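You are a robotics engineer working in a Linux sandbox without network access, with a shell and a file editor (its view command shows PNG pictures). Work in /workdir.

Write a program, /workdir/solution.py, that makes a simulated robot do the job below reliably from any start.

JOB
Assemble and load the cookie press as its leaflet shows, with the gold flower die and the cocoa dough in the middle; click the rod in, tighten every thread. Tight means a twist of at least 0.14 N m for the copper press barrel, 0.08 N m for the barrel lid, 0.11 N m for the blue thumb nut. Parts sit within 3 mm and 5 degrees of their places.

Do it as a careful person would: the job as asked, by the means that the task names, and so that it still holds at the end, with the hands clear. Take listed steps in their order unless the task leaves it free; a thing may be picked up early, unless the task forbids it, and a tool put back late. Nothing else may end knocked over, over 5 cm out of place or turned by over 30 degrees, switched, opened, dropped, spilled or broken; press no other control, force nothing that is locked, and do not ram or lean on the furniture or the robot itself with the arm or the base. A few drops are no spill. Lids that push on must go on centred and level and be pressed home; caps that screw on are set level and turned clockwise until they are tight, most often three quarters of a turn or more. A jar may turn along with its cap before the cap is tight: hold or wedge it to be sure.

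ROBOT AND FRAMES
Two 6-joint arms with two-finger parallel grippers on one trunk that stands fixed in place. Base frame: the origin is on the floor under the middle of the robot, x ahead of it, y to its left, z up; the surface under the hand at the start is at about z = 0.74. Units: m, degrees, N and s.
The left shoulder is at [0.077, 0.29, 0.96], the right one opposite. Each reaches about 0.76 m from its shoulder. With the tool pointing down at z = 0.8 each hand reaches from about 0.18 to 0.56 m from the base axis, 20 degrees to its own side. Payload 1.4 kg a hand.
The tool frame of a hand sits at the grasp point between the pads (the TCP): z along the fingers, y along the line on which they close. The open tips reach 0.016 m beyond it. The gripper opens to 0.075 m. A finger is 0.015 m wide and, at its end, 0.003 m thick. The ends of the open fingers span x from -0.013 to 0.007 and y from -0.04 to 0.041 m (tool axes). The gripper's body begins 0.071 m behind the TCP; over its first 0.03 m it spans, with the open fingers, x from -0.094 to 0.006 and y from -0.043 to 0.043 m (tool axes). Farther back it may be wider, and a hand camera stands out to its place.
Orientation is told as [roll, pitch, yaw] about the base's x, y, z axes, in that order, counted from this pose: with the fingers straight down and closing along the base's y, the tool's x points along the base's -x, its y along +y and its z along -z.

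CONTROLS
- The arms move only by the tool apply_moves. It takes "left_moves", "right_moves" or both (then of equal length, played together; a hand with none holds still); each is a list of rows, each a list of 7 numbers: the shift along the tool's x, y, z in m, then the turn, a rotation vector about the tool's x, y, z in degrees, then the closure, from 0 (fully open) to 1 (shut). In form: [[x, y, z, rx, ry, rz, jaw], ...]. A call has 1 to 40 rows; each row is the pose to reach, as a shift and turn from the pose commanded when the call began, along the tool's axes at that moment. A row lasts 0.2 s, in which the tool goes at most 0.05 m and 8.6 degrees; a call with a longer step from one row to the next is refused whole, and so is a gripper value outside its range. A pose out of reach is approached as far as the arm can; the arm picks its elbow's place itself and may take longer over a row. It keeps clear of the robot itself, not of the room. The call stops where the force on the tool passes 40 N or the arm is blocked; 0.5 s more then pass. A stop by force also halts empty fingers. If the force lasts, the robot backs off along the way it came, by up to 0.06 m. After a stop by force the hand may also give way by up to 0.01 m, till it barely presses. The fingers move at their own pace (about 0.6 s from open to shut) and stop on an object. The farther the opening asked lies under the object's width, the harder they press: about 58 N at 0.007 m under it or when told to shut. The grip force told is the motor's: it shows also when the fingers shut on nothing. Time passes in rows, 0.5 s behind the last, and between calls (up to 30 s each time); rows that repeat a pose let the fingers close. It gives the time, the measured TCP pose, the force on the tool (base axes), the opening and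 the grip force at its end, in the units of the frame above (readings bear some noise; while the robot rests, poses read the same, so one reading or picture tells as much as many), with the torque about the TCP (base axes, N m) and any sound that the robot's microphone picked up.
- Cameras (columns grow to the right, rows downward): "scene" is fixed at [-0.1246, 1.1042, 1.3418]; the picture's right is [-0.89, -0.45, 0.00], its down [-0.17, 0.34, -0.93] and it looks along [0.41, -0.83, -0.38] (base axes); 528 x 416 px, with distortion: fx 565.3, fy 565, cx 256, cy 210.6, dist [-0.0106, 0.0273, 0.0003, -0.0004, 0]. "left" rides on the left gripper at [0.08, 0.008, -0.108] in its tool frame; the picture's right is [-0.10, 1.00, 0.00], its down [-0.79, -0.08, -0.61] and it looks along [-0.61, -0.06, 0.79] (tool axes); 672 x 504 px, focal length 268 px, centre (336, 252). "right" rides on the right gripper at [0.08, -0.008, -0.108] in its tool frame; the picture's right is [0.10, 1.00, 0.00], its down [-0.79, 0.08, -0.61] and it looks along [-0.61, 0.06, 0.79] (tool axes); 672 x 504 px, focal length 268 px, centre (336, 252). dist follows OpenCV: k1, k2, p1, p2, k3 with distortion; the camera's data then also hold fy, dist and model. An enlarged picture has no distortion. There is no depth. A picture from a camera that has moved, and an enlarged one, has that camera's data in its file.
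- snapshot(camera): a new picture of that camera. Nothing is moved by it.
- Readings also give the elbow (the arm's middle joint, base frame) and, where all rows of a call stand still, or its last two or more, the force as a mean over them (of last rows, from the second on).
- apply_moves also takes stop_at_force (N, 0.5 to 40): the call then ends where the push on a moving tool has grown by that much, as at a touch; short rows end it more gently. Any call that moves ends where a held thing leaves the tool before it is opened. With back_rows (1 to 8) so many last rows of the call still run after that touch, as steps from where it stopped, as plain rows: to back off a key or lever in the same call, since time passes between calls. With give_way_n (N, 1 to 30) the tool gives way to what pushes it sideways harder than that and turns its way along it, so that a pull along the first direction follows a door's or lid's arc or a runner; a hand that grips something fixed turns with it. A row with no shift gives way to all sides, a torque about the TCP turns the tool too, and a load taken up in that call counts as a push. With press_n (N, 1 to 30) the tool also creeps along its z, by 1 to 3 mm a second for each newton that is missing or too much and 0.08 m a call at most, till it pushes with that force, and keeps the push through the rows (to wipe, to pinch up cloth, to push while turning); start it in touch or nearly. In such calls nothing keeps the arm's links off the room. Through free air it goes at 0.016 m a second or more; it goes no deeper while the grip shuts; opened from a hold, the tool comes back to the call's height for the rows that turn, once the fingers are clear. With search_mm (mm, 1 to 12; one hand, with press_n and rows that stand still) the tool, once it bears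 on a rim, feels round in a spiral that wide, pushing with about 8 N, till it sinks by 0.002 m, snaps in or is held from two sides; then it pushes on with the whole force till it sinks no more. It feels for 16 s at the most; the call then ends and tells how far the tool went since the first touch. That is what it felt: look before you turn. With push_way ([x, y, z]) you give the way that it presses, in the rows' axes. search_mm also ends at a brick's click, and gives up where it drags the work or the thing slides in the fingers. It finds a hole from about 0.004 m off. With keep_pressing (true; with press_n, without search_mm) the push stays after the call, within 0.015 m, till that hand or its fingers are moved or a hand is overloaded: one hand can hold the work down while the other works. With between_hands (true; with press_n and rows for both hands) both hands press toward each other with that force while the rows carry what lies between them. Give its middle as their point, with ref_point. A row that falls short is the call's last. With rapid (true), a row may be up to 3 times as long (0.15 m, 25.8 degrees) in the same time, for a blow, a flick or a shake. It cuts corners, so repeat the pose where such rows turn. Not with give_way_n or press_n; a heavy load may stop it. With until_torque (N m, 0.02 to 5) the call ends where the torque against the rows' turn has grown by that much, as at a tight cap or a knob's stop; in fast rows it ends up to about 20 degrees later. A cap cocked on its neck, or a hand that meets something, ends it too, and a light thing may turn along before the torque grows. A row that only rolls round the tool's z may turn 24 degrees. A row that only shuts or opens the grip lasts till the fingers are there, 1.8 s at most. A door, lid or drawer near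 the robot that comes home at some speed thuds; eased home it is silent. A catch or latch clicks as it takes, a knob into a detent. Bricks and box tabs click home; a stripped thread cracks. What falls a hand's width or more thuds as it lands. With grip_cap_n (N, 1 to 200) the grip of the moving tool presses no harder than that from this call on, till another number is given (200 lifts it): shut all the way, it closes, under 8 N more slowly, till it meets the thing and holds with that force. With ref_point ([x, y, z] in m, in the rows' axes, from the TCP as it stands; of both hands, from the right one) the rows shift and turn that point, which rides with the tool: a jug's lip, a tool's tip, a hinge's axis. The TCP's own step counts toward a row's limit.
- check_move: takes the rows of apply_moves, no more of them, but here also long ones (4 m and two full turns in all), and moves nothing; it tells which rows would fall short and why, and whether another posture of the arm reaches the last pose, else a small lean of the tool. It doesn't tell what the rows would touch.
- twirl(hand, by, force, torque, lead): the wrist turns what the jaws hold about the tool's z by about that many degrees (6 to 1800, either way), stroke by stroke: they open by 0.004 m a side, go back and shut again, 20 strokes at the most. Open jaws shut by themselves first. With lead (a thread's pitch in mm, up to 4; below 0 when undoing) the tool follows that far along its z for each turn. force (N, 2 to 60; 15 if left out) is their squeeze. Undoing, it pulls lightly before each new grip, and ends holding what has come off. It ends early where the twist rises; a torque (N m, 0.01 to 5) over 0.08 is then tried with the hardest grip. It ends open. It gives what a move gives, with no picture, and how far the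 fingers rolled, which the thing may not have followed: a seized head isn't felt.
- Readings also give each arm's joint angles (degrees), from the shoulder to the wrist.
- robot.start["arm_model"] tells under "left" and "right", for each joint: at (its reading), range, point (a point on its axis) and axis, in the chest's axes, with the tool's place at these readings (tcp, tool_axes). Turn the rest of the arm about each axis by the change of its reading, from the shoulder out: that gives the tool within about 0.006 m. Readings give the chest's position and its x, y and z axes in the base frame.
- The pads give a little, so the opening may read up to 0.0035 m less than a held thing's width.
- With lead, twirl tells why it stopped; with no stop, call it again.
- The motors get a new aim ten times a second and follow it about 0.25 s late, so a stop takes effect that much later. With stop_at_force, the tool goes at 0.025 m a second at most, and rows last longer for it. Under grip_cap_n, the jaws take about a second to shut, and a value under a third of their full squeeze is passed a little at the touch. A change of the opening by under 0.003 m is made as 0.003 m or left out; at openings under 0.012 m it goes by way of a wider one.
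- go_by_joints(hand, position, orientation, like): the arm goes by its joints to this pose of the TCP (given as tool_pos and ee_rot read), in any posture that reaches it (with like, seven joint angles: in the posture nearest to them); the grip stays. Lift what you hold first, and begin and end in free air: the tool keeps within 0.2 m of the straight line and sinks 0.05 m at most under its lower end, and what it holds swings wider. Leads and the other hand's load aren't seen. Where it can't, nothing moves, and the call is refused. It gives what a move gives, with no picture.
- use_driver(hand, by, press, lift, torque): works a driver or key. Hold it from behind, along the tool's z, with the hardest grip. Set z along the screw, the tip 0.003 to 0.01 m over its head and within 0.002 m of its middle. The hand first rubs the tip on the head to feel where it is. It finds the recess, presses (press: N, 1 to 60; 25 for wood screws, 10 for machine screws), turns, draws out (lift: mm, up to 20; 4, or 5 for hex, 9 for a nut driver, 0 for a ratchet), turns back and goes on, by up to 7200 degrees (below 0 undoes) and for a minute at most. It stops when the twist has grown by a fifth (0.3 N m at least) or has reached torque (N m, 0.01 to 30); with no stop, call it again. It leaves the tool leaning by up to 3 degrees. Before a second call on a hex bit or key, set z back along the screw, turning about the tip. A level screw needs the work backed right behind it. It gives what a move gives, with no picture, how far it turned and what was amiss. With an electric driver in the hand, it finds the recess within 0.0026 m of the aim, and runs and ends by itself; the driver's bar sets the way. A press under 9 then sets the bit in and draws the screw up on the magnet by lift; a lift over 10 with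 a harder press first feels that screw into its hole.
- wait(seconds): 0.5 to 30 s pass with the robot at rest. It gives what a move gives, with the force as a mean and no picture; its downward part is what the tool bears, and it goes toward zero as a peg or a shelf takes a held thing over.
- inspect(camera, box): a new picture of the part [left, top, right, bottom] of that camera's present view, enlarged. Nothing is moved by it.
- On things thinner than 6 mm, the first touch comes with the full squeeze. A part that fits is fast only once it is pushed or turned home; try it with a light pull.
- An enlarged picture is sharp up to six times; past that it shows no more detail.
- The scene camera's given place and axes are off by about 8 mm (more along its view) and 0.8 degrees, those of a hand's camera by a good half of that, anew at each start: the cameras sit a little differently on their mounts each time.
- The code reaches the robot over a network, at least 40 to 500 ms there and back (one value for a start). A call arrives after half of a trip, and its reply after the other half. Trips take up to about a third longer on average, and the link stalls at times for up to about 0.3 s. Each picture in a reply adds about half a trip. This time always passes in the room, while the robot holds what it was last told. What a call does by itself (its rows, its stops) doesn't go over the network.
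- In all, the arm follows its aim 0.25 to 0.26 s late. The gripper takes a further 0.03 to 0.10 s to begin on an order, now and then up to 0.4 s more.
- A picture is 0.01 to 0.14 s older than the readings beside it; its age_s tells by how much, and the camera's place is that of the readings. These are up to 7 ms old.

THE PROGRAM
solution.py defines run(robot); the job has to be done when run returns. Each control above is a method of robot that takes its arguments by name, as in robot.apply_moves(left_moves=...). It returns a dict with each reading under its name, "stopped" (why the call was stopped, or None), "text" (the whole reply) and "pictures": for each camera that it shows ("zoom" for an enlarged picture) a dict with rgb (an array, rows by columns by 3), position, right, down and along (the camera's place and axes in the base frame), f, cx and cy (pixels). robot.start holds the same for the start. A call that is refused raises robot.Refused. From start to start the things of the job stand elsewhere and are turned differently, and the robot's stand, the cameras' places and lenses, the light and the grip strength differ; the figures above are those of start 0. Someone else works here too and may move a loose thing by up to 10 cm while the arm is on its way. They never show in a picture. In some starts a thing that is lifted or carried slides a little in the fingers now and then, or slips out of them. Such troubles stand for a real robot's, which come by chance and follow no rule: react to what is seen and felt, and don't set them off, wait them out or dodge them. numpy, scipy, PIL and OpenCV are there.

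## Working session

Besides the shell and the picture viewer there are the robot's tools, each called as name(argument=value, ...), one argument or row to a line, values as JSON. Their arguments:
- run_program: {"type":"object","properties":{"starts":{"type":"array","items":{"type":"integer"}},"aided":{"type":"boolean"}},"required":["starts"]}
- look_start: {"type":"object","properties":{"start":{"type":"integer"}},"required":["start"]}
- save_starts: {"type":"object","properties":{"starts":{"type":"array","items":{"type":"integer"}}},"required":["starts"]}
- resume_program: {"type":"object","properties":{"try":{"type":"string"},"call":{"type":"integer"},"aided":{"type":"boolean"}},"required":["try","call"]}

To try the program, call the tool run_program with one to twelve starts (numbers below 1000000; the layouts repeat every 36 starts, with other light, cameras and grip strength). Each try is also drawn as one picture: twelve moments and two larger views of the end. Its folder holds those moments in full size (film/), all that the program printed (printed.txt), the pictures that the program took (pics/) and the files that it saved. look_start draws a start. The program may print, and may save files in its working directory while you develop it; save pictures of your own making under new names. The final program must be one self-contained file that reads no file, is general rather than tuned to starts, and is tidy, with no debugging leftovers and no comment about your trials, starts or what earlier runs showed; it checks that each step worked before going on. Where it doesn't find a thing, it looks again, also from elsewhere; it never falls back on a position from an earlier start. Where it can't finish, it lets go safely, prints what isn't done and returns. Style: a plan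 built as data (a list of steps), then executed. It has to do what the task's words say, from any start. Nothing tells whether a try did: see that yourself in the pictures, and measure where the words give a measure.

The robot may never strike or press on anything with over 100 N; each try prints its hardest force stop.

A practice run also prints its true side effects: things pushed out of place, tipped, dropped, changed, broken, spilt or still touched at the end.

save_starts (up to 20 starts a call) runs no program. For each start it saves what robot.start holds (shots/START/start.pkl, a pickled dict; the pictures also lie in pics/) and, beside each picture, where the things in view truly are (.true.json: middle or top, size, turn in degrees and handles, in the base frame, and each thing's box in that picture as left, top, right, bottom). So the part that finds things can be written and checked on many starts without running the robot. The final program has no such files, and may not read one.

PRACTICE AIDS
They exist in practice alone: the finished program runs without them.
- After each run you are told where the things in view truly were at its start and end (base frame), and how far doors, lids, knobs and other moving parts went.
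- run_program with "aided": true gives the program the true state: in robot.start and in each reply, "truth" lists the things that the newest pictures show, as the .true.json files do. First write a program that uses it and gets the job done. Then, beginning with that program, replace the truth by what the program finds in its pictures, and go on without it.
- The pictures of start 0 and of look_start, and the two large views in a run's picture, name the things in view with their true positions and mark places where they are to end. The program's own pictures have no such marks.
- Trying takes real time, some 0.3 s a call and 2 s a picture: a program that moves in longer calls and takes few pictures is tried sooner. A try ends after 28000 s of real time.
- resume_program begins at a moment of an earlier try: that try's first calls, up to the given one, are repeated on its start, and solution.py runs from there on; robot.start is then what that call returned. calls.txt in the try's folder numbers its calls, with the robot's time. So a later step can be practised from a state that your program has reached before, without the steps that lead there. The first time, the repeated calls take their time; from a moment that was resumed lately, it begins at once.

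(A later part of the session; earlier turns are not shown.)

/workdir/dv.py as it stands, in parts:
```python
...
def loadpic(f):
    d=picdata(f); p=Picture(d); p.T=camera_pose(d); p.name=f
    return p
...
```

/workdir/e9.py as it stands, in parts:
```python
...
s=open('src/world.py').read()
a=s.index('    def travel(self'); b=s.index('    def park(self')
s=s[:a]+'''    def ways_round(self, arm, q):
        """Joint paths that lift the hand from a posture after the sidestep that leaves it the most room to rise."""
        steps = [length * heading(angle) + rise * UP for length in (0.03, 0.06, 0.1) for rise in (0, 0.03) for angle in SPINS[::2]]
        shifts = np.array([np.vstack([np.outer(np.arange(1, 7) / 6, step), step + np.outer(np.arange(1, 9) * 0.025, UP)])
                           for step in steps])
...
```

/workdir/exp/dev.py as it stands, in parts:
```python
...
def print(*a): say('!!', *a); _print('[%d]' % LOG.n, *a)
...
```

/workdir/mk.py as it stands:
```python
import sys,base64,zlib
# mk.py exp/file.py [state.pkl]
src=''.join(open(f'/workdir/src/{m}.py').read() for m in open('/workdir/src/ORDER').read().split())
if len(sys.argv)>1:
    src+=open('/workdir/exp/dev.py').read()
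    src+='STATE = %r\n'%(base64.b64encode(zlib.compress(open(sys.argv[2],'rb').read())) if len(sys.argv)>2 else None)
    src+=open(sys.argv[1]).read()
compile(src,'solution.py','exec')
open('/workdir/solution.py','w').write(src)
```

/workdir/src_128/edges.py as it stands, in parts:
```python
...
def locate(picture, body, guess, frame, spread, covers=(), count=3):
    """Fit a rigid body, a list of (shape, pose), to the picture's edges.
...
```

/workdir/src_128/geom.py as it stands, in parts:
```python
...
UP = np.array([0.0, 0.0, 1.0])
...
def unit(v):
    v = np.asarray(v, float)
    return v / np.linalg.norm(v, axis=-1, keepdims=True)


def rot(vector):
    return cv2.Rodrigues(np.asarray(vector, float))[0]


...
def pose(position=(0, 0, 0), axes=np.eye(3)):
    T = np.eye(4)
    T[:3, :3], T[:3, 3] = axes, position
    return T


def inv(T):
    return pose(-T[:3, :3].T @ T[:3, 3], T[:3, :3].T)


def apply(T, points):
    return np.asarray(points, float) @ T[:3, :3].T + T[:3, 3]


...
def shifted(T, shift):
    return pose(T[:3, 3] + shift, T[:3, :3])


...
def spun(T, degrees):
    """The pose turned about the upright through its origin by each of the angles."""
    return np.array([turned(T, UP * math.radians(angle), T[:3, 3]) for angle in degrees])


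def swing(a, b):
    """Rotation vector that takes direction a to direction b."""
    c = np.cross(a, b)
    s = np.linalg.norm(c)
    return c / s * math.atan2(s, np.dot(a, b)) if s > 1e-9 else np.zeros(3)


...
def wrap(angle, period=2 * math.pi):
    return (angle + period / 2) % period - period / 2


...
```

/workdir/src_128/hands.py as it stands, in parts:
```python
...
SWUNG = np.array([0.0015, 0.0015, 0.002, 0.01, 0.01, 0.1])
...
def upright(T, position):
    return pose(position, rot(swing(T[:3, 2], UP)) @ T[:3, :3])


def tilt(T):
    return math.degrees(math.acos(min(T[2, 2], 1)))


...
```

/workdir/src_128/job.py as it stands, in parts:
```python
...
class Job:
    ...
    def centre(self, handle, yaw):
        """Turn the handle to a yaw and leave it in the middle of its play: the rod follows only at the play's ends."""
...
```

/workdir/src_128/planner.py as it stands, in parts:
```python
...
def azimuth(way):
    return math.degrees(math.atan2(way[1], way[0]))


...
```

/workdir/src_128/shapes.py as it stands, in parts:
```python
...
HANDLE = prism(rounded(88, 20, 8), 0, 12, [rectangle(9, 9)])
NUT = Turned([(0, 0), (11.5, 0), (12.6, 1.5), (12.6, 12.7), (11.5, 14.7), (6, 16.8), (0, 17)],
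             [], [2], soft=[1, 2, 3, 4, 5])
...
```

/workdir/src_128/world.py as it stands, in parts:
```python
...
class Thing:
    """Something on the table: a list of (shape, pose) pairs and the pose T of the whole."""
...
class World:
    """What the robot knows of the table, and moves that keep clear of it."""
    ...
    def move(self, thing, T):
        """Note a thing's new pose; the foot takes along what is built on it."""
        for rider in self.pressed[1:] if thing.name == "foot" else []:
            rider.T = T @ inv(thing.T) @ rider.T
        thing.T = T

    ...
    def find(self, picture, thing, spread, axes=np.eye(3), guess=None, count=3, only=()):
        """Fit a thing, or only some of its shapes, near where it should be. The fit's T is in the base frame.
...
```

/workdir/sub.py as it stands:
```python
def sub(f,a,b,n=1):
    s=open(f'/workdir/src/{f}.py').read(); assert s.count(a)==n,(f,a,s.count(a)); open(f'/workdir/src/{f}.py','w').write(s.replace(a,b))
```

```bash
cd /workdir && grep -n "def likely_shifts" -A34 src/edges.py; cat > t151.py <<'E'
from dv import *
# handle and nut fitted in the pictures of 129_195, in the told camera frame
def fitnut(p,guess):
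    return locate(p,[(NUT,np.eye(4))],inv(p.T)@guess,inv(p.T)@pose(guess[:3,3]),[.008,.008,.006,.02,.02,.004],count=6)
def fith(p,guess,spread,nut,count=1):
    return locate(p,[(HANDLE,np.eye(4))],inv(p.T)@guess,inv(p.T)@pose(guess[:3,3]+.006*UP),spread,[(NUT,inv(p.T)@nut)],count=count)
p=loadpic('runs/129_start195/pics/960_zoom.png')
n=fitnut(p,pose([.339,.171,.74+.2035])); N=p.T@n.T; print('nut',n.support,N[:3,3]*1000)
g=shifted(N,-.0125*UP)
fs=[fith(p,spun(pose(g[:3,3]),[y])[0],[.003,.003,.003,.02,.02,.1],N,3) for y in range(0,180,8)]
b=max(filter(None,fs),key=lambda f:f.support); H=p.T@b.T; print('handle',b.support,H[:3,3]*1000,azimuth(H[:3,0]),tilt(H))
H=upright(H,H[:3,3])
for d in ([0,0,0],[2,0,0],[0,2,0],[0,0,2],[3,3,0],[-3,-3,0],[3,-3,0],[0,0,4],[0,0,-4],[2,2,3],[-2,-2,-3],[4,4,0],[-4,-4,0]):
    fs=[fith(p,T,SWUNG,N) for T in spun(shifted(H,np.array(d)/1000),range(-18,19,6))]
    print(d,max([f.support for f in fs if f],default=0))
# where the box was aimed
f=p.f; z=f/267.6; print('box centre px',336+(336-p.centre[0]-.5)/z,252+(252-p.centre[1]-.5)/z,'size',672/z)
c=apply(H,HANDLE.corners); c=c+.01*unit(c-c.mean(0)); s=apply(inv(p.T),c); px=267.6*s[:,:2]/s[:,2:]+[336,252]; print('true centre',(px.min(0)+px.max(0))/2,np.ptp(px,axis=0), 'mm per px',s[:,2].mean()/267.6*1000)
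E
python3 t151.py
```

```text
222:def likely_shifts(picture, solids, edges, frame, spread, count):
223-    """Shifts (in the frame's axes) at which the visible edges of the solids match the picture best."""
224-    poses = [T for _, T in solids]
225-    owner, points, tangents = edges
226-    if len(owner) < 12:
227-        return []
228-    few = np.linspace(0, len(owner) - 1, min(len(owner), 140)).astype(int)
229-    owner, points, tangents = owner[few], points[few], tangents[few]
230-    pixels, normals = edge_pixels(picture, poses, owner, points, tangents)
231-    ways = np.stack([normals[:, 0] ** 2 - normals[:, 1] ** 2, 2 * normals[:, 0] * normals[:, 1]], 1)
232-    seen = np.einsum("nij,nj->ni", np.array(poses)[owner, :3, :3], points) + np.array(poses)[owner, :3, 3]
233-    nudged = [picture.project(seen + 1e-4 * axis * s) - pixels for axis, s in zip(frame[:3, :3].T, spread)]
234-    motion = np.stack(nudged, -1) / 1e-4
235-    rates, axes = np.linalg.eigh(np.einsum("nik,nil->kl", motion, motion) / len(motion))
236-    rates = np.sqrt(np.maximum(rates, 1e-9))
237-    step = max(1.5, 3 * rates.max() / 16)
238-    grid = [np.linspace(-3, 3, 2 * n + 1) if n else np.zeros(1) for n in np.rint(3 * rates / step).astype(int)]
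239-    tries = np.stack(np.meshgrid(*grid, indexing="ij"), -1).reshape(-1, 3)
240-    tries = tries[np.sum(tries ** 2, 1) <= 9.5]
241-    shifts = tries @ axes.T * spread
242-    field = cv2.GaussianBlur(picture.edge_ways(), (0, 0), 0.55 * step) * max(1.0, step / 3)
243-    at = picture.project(seen + (shifts @ frame[:3, :3].T)[:, None])
244-    score = np.einsum("tnk,nk->t", picture.sample(field, at), ways) / len(ways) - 0.005 * np.sum(tries ** 2, 1)
245-    best = []
246-    while len(best) < count and score.max() > -1:
247-        k = score.argmax()
248-        best.append((shifts[k], step))
249-        score[np.linalg.norm((tries - tries[k]) * rates, axis=1) < 2.5 * step] = -2
250-    return best
251-
252-
253-def locate(picture, body, guess, frame, spread, covers=(), count=3):
254-    """Fit a rigid body, a list of (shape, pose), to the picture's edges.
255-
256-    guess is its likely pose; spread gives how far it may be off along and about the axes of frame."""
nut 0.7780879320557388 [329.54 163.01 951.08]
handle 0.765850721051714 [331.63 165.53 934.43] 144.0382312577394 1.6383441530102822
[0, 0, 0] 0.7653064765803099
[2, 0, 0] 0.7563661219654455
[0, 2, 0] 0.7582036999697288
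[0, 0, 2] 0.6909971977283295
[3, 3, 0] 0.7311255848457944
[-3, -3, 0] 0.7726670980649607
[3, -3, 0] 0.7587533927349336
[0, 0, 4] 0.7563002853089439
[0, 0, -4] 0.7460225313867695
[2, 2, 3] 0.7731864788633785
[-2, -2, -3] 0.6880807248028986
[4, 4, 0] 0.6787268731969354
[-4, -4, 0] 0.7529039339503363
box centre px 342.00513591671483 203.98986697513013 size 208.01295546558705
true centre [343.37 210.58] [201.78  59.16] mm per px 0.562044076603675
```

```bash
cd /workdir && cat >> t151.py <<'E'
print('--- yaw and offset')
for d in ([-3,-3.7,0],[-3.5,-4.3,0],[-4,-5,0],[-4,-5,-1],[-2,-2.5,-2],[-2,-2.5,0]):
    out=[]
    for y0 in (-3,-1.5,0,1.5,3):
        fs=[fith(p,T,SWUNG,N) for T in spun(shifted(H,np.array(d)/1000),y0+np.arange(-18,19,6))]
        out.append(max([f.support for f in fs if f],default=0))
    print(d,np.round(out,2))
print('--- from the nut', (g[:3,3]-H[:3,3])*1000)
out=[]
for y0 in (-3,-1.5,0,1.5,3):
    fs=[fith(p,T,SWUNG,N) for T in spun(pose(g[:3,3],H[:3,:3]),y0+np.arange(-18,19,6))]
    out.append(max([f.support for f in fs if f],default=0))
print(np.round(out,2))
E
python3 t151.py | sed -n '/---/,$p'; grep -h "find handle" runs/12[01]_*/trace.txt | awk '$5>0.55' | tail -30 | cut -c1-110
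```

```text
--- yaw and offset
[-3, -3.7, 0] [0.33 0.68 0.68 0.62 0.33]
[-3.5, -4.3, 0] [0.32 0.66 0.74 0.61 0.32]
[-4, -5, 0] [0.31 0.49 0.3  0.72 0.31]
[-4, -5, -1] [0.31 0.42 0.32 0.32 0.31]
[-2, -2.5, -2] [0.33 0.67 0.76 0.65 0.33]
[-2, -2.5, 0] [0.32 0.67 0.74 0.65 0.32]
--- from the nut [-2.09 -2.52  4.16]
[0.72 0.66 0.68 0.62 0.72]
[762]   find handle sup 0.64 seen 111 shift [ 0.36 -1.27 -1.97] turn [0.24 1.38 2.8 ]
[762]   find handle sup 0.69 seen 136 shift [0.97 1.12 0.73] turn [0.52 0.35 0.23]
[764]   find handle sup 0.68 seen 113 shift [ 0.64 -1.28 -2.01] turn [0.19 0.74 3.07]
[764]   find handle sup 0.70 seen 154 shift [1.23 1.03 0.45] turn [0.27 0.27 0.27]
[766]   find handle sup 0.89 seen 177 shift [ 0.65 -0.28  0.36] turn [ 1.   -0.15 -1.72]
[768]   find handle sup 0.87 seen 175 shift [ 1.   -0.39  0.21] turn [ 1.03 -0.18 -2.12]
[770]   find handle sup 0.87 seen 131 shift [ 1.22 -0.49 -0.12] turn [ 0.2   0.27 -0.07]
[772]   find handle sup 0.89 seen 159 shift [ 2.33 -0.53 -0.07] turn [ 0.41  0.71 -0.22]
[774]   find handle sup 0.89 seen 159 shift [ 2.57 -0.52 -0.06] turn [0.26 0.84 0.6 ]
[937]   find handle sup 0.80 seen 207 shift [ 1.5   3.07 -0.39] turn [ 0.82 -0.08  0.56]
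[940]   find handle sup 0.78 seen 208 shift [1.1 3.5 0.1] turn [ 0.14 -0.78 -0.59]
[951]   find handle sup 0.89 seen 190 shift [ 0.78  0.07 -0.04] turn [ 0.92  0.57 -0.03]
[956]   find handle sup 0.85 seen 130 shift [ 1.65  0.11 -0.4 ] turn [-0.09  0.61  0.2 ]
[956]   find handle sup 0.64 seen 113 shift [1.84 2.33 2.56] turn [-0.33  0.3  -3.23]
[958]   find handle sup 0.84 seen 122 shift [ 1.56  0.1  -0.35] turn [0.14 0.56 1.6 ]
[958]   find handle sup 0.75 seen 124 shift [1.8  1.33 1.37] turn [-0.07 -0.11 -2.88]
[960]   find handle sup 0.83 seen 128 shift [ 1.7   0.02 -0.46] turn [-0.13  0.53  1.1 ]
[960]   find handle sup 0.64 seen 124 shift [1.63 1.52 1.89] turn [-0.21 -0.03 -3.61]
[962]   find handle sup 0.83 seen 127 shift [ 1.73  0.03 -0.44] turn [-0.06  0.42  0.03]
[964]   find handle sup 0.79 seen 127 shift [ 1.35  0.28 -0.41] turn [0.13 0.46 0.17]
[966]   find handle sup 0.76 seen 125 shift [ 1.62  0.14 -0.64] turn [ 0.45  0.32 -2.66]
[968]   find handle sup 0.80 seen 126 shift [ 1.4   0.07 -0.57] turn [ 0.1   0.51 -0.29]
[970]   find handle sup 0.88 seen 152 shift [ 1.12  0.13 -0.7 ] turn [-0.53  0.81  0.17]
[972]   find handle sup 0.86 seen 149 shift [ 1.71  0.08 -0.59] turn [-0.57  0.93 -0.56]
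[1001]   find handle sup 0.81 seen 205 shift [-0.13  3.78 -0.81] turn [ 0.33 -0.38  0.17]
[1004]   find handle sup 0.77 seen 205 shift [ 0.1   3.41 -0.8 ] turn [ 0.23 -0.74 -0.37]
[1007]   find handle sup 0.76 seen 204 shift [ 0.33  3.57 -1.  ] turn [ 0.16 -0.85 -0.22]
[1010]   find handle sup 0.79 seen 201 shift [ 0.2   3.42 -0.69] turn [ 0.46 -0.97  0.02]
[1013]   find handle sup 0.79 seen 203 shift [ 0.47  3.5  -1.48] turn [ 0.17 -0.98 -0.32]
[1016]   find handle sup 0.81 seen 202 shift [ 0.67  3.01 -0.98] turn [ 0.38 -0.97 -0.24]
```

```bash
cd /workdir && for f in $(grep -l "HEARD.*crash" runs/*/trace.txt); do n=$(grep -m1 "HEARD.*crash" $f | sed 's/\[\([0-9]*\)\].*/\1/'); echo "$(echo $f | cut -d/ -f2) $(grep -m1 'HEARD.*crash' $f | cut -c1-50) | $(grep "^\[$n\].*flick" $f | cut -c1-60) | taps $(grep -c flick $f)"; done; python3 t141.py | tail -12; cat exp/k6.tmpl
```

```text
060_start2 [475]   HEARD heard: crash |  | taps 0
063_start2 [471]   HEARD heard: crash |  | taps 0
065_start2 [474]   HEARD heard: crash |  | taps 0
066_start2 [472]   HEARD heard: snap, crash |  | taps 0
071_start11 [395]   HEARD heard: snap, crash | [395]   flick aim z 56.4 | taps 9
071_start14 [321]   HEARD heard: crash |  | taps 0
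079_start47 [306]   HEARD heard: crash |  | taps 0
081_start48 [416]   HEARD heard: crash |  | taps 0
083_start59 [424]   HEARD heard: snap, crash | [424]   flick aim z 64.9 | taps 16
083_start66 [263]   HEARD heard: crash |  | taps 0
093_start85 [568]   HEARD heard: snap, crash | [568]   flick aim z 60.5 | taps 21
093_start87 [480]   HEARD heard: snap, crash | [480]   flick aim z 58.3 | taps 25
095_start85 [550]   HEARD heard: crash | [550]   flick aim z 54.0 | taps 1
103_start85 [550]   HEARD heard: snap, crash |  | taps 0
111_start117 [482]   HEARD heard: snap, crash | [482]   flick bottom -23.4 | taps 17
123_start167 [424]   HEARD heard: crash, snap | [424]   flick bottom -21.7 | taps 17
126_start167 [408]   HEARD heard: snap, crash |  | taps 0
127_start135 [431]   HEARD heard: snap, crash | [431]   flick bottom -31.3 | taps 1
127_start57 [512]   HEARD heard: snap, crash | [512]   flick bottom -34.3 | taps 1
 [-0.02 -0.07  0.07 -0.03  1.  ]]
foot [  1.19 -23.94] 1.48
rod [  0.81 -21.71] 1.53
off [  0.44 -23.18] 1.57
both [  1.11   0.08 -23.77] 1.48
all [  1.04   0.03  -0.     0.29 -23.55] 1.44
[-26.5 -26.3 -25.4 -25.4 -25.2 -24.8 -24.7 -24.5 -24.5 -24.4 -24.2 -24.1
 -23.9 -23.9 -23.9 -23.9 -23.8 -23.8 -23.8 -23.5 -23.5 -23.4 -23.4 -23.2
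 -23.2 -23.1 -23.1 -23.1 -23.  -23.  -23.  -22.9 -22.8 -22.5 -22.5 -22.4
 -22.3 -22.3 -22.2 -22.1 -22.1 -22.  -21.9 -21.8 -21.8 -21.8 -21.7 -21.7
 -21.7 -21.6 -21.6 -21.6 -21.5 -21.4 -21.4 -21.4 -21.3 -21.2 -21.2 -20.8
 -20.7 -20.3 -20.3 -20.  -19.5 -19.4 -19.3 -18.6]
class Done(Exception): pass
def ready(robot):
    robot = begin(robot)
    job = load_state()
    def stop(self, *a): raise Done
    keep, Arm.flick = Arm.flick, stop
    try: job.click('rod')
    except Done: pass
    Arm.flick = keep
    return job, job.worker
def palm(arm, q=None):
    return (apply(arm.chain.forward(arm.q if q is None else q), PALM_POINT)[2] - TABLE - 0.215) * 1000
def run(robot):
    job, arm = ready(robot)
    time.sleep(SLEEP)
    T = arm.chain.forward(arm.aim)
    zero = palm(arm, arm.aim + arm.offsets)
    out = ['rest %.1f' % (palm(arm) - zero)]
    at = lambda z: shifted(T, (z - zero) / 1000 * UP)
    def go(zs, **o):
        q, room = arm.chain.solve(np.array([at(z) for z in zs]))
        arm.send(np.clip(q, arm.chain.low + 0.015, arm.chain.high - 0.015), **o)
    arm.heard = ''
    go(np.linspace(zero, PRE[0] + SHAPE[0], 6)[1:])
    for bottoms, until in ((PRE, 'snap'), (POST, 'crash')):
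        for k, bottom in enumerate(bottoms):
            go(bottom + np.array(SHAPE), rapid=True)
            if until in arm.heard or arm.stopped or 'crash' in arm.heard: break
        out.append('| taps %d bottom %.1f %s %s' % (k + 1, bottom, arm.heard, arm.stopped or ''))
        if 'crash' in arm.heard or arm.stopped or 'snap' not in arm.heard: break
    _print(*out)
```

```bash
cd /workdir && grep -n "^def swing" -A8 src/geom.py; cat > e32.py <<'E'
from sub import sub
sub('job','TAP_DEPTHS = 0.0285, 0.031, 0.033','TAP_DEPTHS = np.arange(0.013, 0.034, 0.0007)')
sub('job','"""Tap the rod home briskly with the palm: a push, or a tap so weak that it lingers, would crush the dough."""',
 '"""Tap the rod home with the palm, a little deeper each time; a lasting push would crush the dough."""')
sub('world','''        """Note a thing's new pose; the foot takes along what is built on it."""
        for rider in self.pressed[1:] if thing.name == "foot" else []:
            rider.T = T @ inv(thing.T) @ rider.T
''','''        """Note a thing's new pose. The foot takes along what is built on it; being round, it shows no turn."""
        for rider in self.pressed[1:] if thing.name == "foot" else []:
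            rider.T = pose(T[:3, 3], rot(swing(thing.T[:3, 2], T[:3, 2]))) @ shifted(rider.T, -thing.T[:3, 3])
''')
sub('hands','''        fits = [self.world.find(picture, handle, SWUNG, guess=T, count=1) for T in spun(handle.T, range(-18, 19, 6))]
        fit = max(filter(None, fits), key=lambda fit: fit.support, default=None)
        if fit is None or fit.support < 0.35:
''','''        for turns, count in ((range(-18, 19, 6), 1), (range(-21, 22, 2), 3), (range(-90, 90, 3), 2)):
            fits = [self.world.find(picture, handle, SWUNG, guess=T, count=count) for T in spun(handle.T, turns)]
            fit = max(filter(None, fits), key=lambda fit: fit.support, default=None)
            if fit and fit.support > 0.5:
                break
        if fit is None or fit.support < 0.35:
''')
E
python3 e32.py; cat >> t151.py <<'E'
print('=== staged')
for d in ([-3,-3.7,0],[-4,-5,0],[-4,-5,-1],[3,4,2]):
    for y0 in (-3,1.5,41):
        t0=time.time()
        for turns,count in ((range(-18, 19, 6), 1), (range(-21, 22, 2), 3), (range(-90, 90, 3), 2)):
            fs=[fith(p,T,SWUNG,N,count) for T in spun(shifted(H,np.array(d)/1000),y0+np.array(turns))]
            b=max(filter(None,fs),key=lambda f:f.support)
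            if b.support>.5: break
        print(d,y0,count,'sup %.2f yaw err %.1f  %.1f s'%(b.support,wrap(azimuth((p.T@b.T)[:3,0])-azimuth(H[:3,0]),180),time.time()-t0))
w=World.__new__(World); a=Thing('foot',pose([.3,.2,.74],rot([.01,0,1.]))); r=Thing('handle',a.T@pose([0,0,.19],rot([0,0,.5]))); w.pressed=[a,r]
old=r.T; T=pose([.31,.2,.741],rot([0,.01,0])@a.T[:3,:3]); want=T@inv(a.T)@old; w.move(a,T); print('same as before for a shift and lean',np.abs(r.T-want).max())
old=r.T; w.move(a,T@pose(axes=rot([0,0,.7]))); print('unchanged by a turn',np.abs(r.T-old).max())
E
python3 t151.py | sed -n '/===/,$p'
```

```text
73:def swing(a, b):
74-    """Rotation vector that takes direction a to direction b."""
75-    c = np.cross(a, b)
76-    s = np.linalg.norm(c)
77-    return c / s * math.atan2(s, np.dot(a, b)) if s > 1e-9 else np.zeros(3)
78-
79-
80-def between(A, B, share):
81-    turn = rotvec(A[:3, :3].T @ B[:3, :3])
=== staged
[-3, -3.7, 0] -3 3 sup 0.68 yaw err 0.3  1.3 s
[-3, -3.7, 0] 1.5 1 sup 0.62 yaw err 1.0  0.2 s
[-3, -3.7, 0] 41 2 sup 0.68 yaw err 0.2  3.3 s
[-4, -5, 0] -3 3 sup 0.71 yaw err 0.1  1.3 s
[-4, -5, 0] 1.5 1 sup 0.72 yaw err 0.2  0.2 s
[-4, -5, 0] 41 2 sup 0.71 yaw err 0.1  3.5 s
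[-4, -5, -1] -3 2 sup 0.32 yaw err 0.3  3.6 s
[-4, -5, -1] 1.5 2 sup 0.42 yaw err -0.4  3.4 s
[-4, -5, -1] 41 2 sup 0.32 yaw err 1.8  3.1 s
[3, 4, 2] -3 3 sup 0.76 yaw err 0.2  1.2 s
[3, 4, 2] 1.5 1 sup 0.73 yaw err 0.0  0.2 s
[3, 4, 2] 41 2 sup 0.76 yaw err 0.2  3.0 s
same as before for a shift and lean 8.393294714906241e-05
unchanged by a turn 0.0
```

```bash
cd /workdir && python3 - <<'E'
from sub import sub
sub('hands','''        for turns, count in ((range(-18, 19, 6), 1), (range(-21, 22, 2), 3), (range(-90, 90, 3), 2)):
            fits = [self.world.find(picture, handle, SWUNG, guess=T, count=count) for T in spun(handle.T, turns)]
''','''        for turns, wider in ((range(-18, 19, 6), 1), (range(-21, 22, 2), 2), (range(-90, 90, 3), 2)):
            spread = SWUNG * [wider, wider, 1, 1, 1, 1]
            fits = [self.world.find(picture, handle, spread, guess=T, count=wider) for T in spun(handle.T, turns)]
''')
E
python3 - <<'E'
s=open('/workdir/t151.py').read()
s=s[:s.index("for d in ([0,0,0]")]+'''
for d in ([-3,-3.7,0],[-4,-5,0],[-4,-5,-1],[3,4,2],[-5,-6,2],[5,-5,-2]):
    out=[]
    for y0 in (-3,1.5,41):
        t0=time.time()
        for k,(turns,wider) in enumerate(((range(-18, 19, 6), 1), (range(-21, 22, 2), 2), (range(-90, 90, 3), 2))):
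            fs=[fith(p,T,SWUNG*[wider,wider,1,1,1,1],N,wider) for T in spun(shifted(H,np.array(d)/1000),y0+np.array(turns))]
            b=max(filter(None,fs),key=lambda f:f.support)
            if b.support>.5: break
        out.append('stage %d sup %.2f err %.1f %.1fs |'%(k,b.support,wrap(azimuth((p.T@b.T)[:3,0])-azimuth(H[:3,0]),180),time.time()-t0))
    print(d,*out)
'''
open('/workdir/t152.py','w').write(s)
E
python3 t152.py; sed -n '/insert/!p' runs/129_start188/printed.txt | head; python3 - <<'E'
import re
L=[l.split() for l in open('/workdir/runs/129_start188/calls.txt')]
print(' '.join(f"{l[0]}:{l[3][:1]}" for l in L[-260:] if l[3][0] in 'isw'))
E
```

```text
nut 0.7780879320557388 [329.54 163.01 951.08]
handle 0.765850721051714 [331.63 165.53 934.43] 144.0382312577394 1.6383441530102822
[-3, -3.7, 0] stage 1 sup 0.76 err 0.3 0.9s | stage 0 sup 0.62 err 1.0 0.2s | stage 2 sup 0.76 err 0.3 2.6s |
[-4, -5, 0] stage 1 sup 0.77 err 0.2 0.8s | stage 0 sup 0.72 err 0.2 0.2s | stage 2 sup 0.76 err 0.6 2.4s |
[-4, -5, -1] stage 1 sup 0.76 err 0.1 0.8s | stage 1 sup 0.76 err 0.1 0.8s | stage 2 sup 0.75 err 0.2 2.7s |
[3, 4, 2] stage 1 sup 0.76 err 0.1 0.8s | stage 0 sup 0.73 err 0.0 0.2s | stage 2 sup 0.75 err 0.3 2.4s |
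[-5, -6, 2] stage 1 sup 0.76 err 0.0 0.9s | stage 1 sup 0.75 err -0.1 0.9s | stage 2 sup 0.71 err 0.0 2.8s |
[5, -5, -2] stage 1 sup 0.75 err 0.4 0.9s | stage 0 sup 0.56 err 0.7 0.2s | stage 2 sup 0.73 err 0.4 2.6s |
screw nut: the nut is not screwed home
screw nut: the nut is not screwed home
The cookie press is assembled and loaded.
861:i 870:i 878:i 886:i 894:i 900:i 902:i 904:i 906:i 908:i 910:i 922:i 929:w 931:w 939:i 940:i 945:i 946:i 950:i 952:i 954:i 956:i 957:i 959:i 961:i 962:i 964:i 966:i 968:i 970:i 976:i 978:i 984:i 985:i 988:i 994:i 996:i 1012:i 1023:w 1025:w 1033:i 1034:i 1038:i 1039:i 1043:i 1045:i 1047:i 1048:i 1050:i 1052:i 1054:i 1056:i 1058:i 1060:i 1062:i 1064:i 1066:i 1067:i 1069:i 1071:i 1077:i 1079:i 1084:i 1085:i 1086:i 1089:i 1094:i 1097:w 1100:w 1104:w 1112:i 1113:i
```

```bash
cd /workdir && python3 mk.py && awk 'length>120' src/*.py; python3 unused.py | head -1; cp solution.py final_130.py; rm -rf src_130; cp -r src src_130; diff final_122.py final_130.py; timeout 500 python3 dry.py 0 1 2>&1 | tail -4
```

```text
unused: ['run', 'survey', 'insert', 'click', 'screw']
909c909
<         super().__init__([DOUGH], 39, 16, None, 34, (0, 50, 0), 141, (124, 131),
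---
>         super().__init__([DOUGH], 39, 16, None, 34, (0, 50, 0), 141, (124, 128.8),
1138c1138
<         """Note a thing's new pose; the foot takes along what is built on it."""
---
>         """Note a thing's new pose. The foot takes along what is built on it; being round, it shows no turn."""
1140c1140
<             rider.T = T @ inv(thing.T) @ rider.T
---
>             rider.T = pose(T[:3, 3], rot(swing(thing.T[:3, 2], T[:3, 2]))) @ shifted(rider.T, -thing.T[:3, 3])
2030,2031c2030,2035
<         fits = [self.world.find(picture, handle, SWUNG, guess=T, count=1) for T in spun(handle.T, range(-18, 19, 6))]
<         fit = max(filter(None, fits), key=lambda fit: fit.support, default=None)
---
>         for turns, wider in ((range(-18, 19, 6), 1), (range(-21, 22, 2), 2), (range(-90, 90, 3), 2)):
>             spread = SWUNG * [wider, wider, 1, 1, 1, 1]
>             fits = [self.world.find(picture, handle, spread, guess=T, count=wider) for T in spun(handle.T, turns)]
>             fit = max(filter(None, fits), key=lambda fit: fit.support, default=None)
>             if fit and fit.support > 0.5:
>                 break
0 10s 866 1233 foo:L0/2 l@0.37,0.24 die:L0/3 bar:L38/14 <235> hon:L0/4 coc:L0/3 hon:L10/4 pis:L0/2 rod:L27/5 lid:L20/4 <245> han:L10/4 nut:L10/3 <150> 
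1 10s 940 1374 foo:L45/13 l@0.36,0.17 die:L0/3 bar:L35/22 bar:L39/15 <235> hon:R0/6 hon:L0/2 coc:L20/5 hon:R0/6 hon:L0/2 pis:L10/2 rod:R34/8 lid:L10/3 <245> han:L10/4 nut:L10/3 <135> 
```

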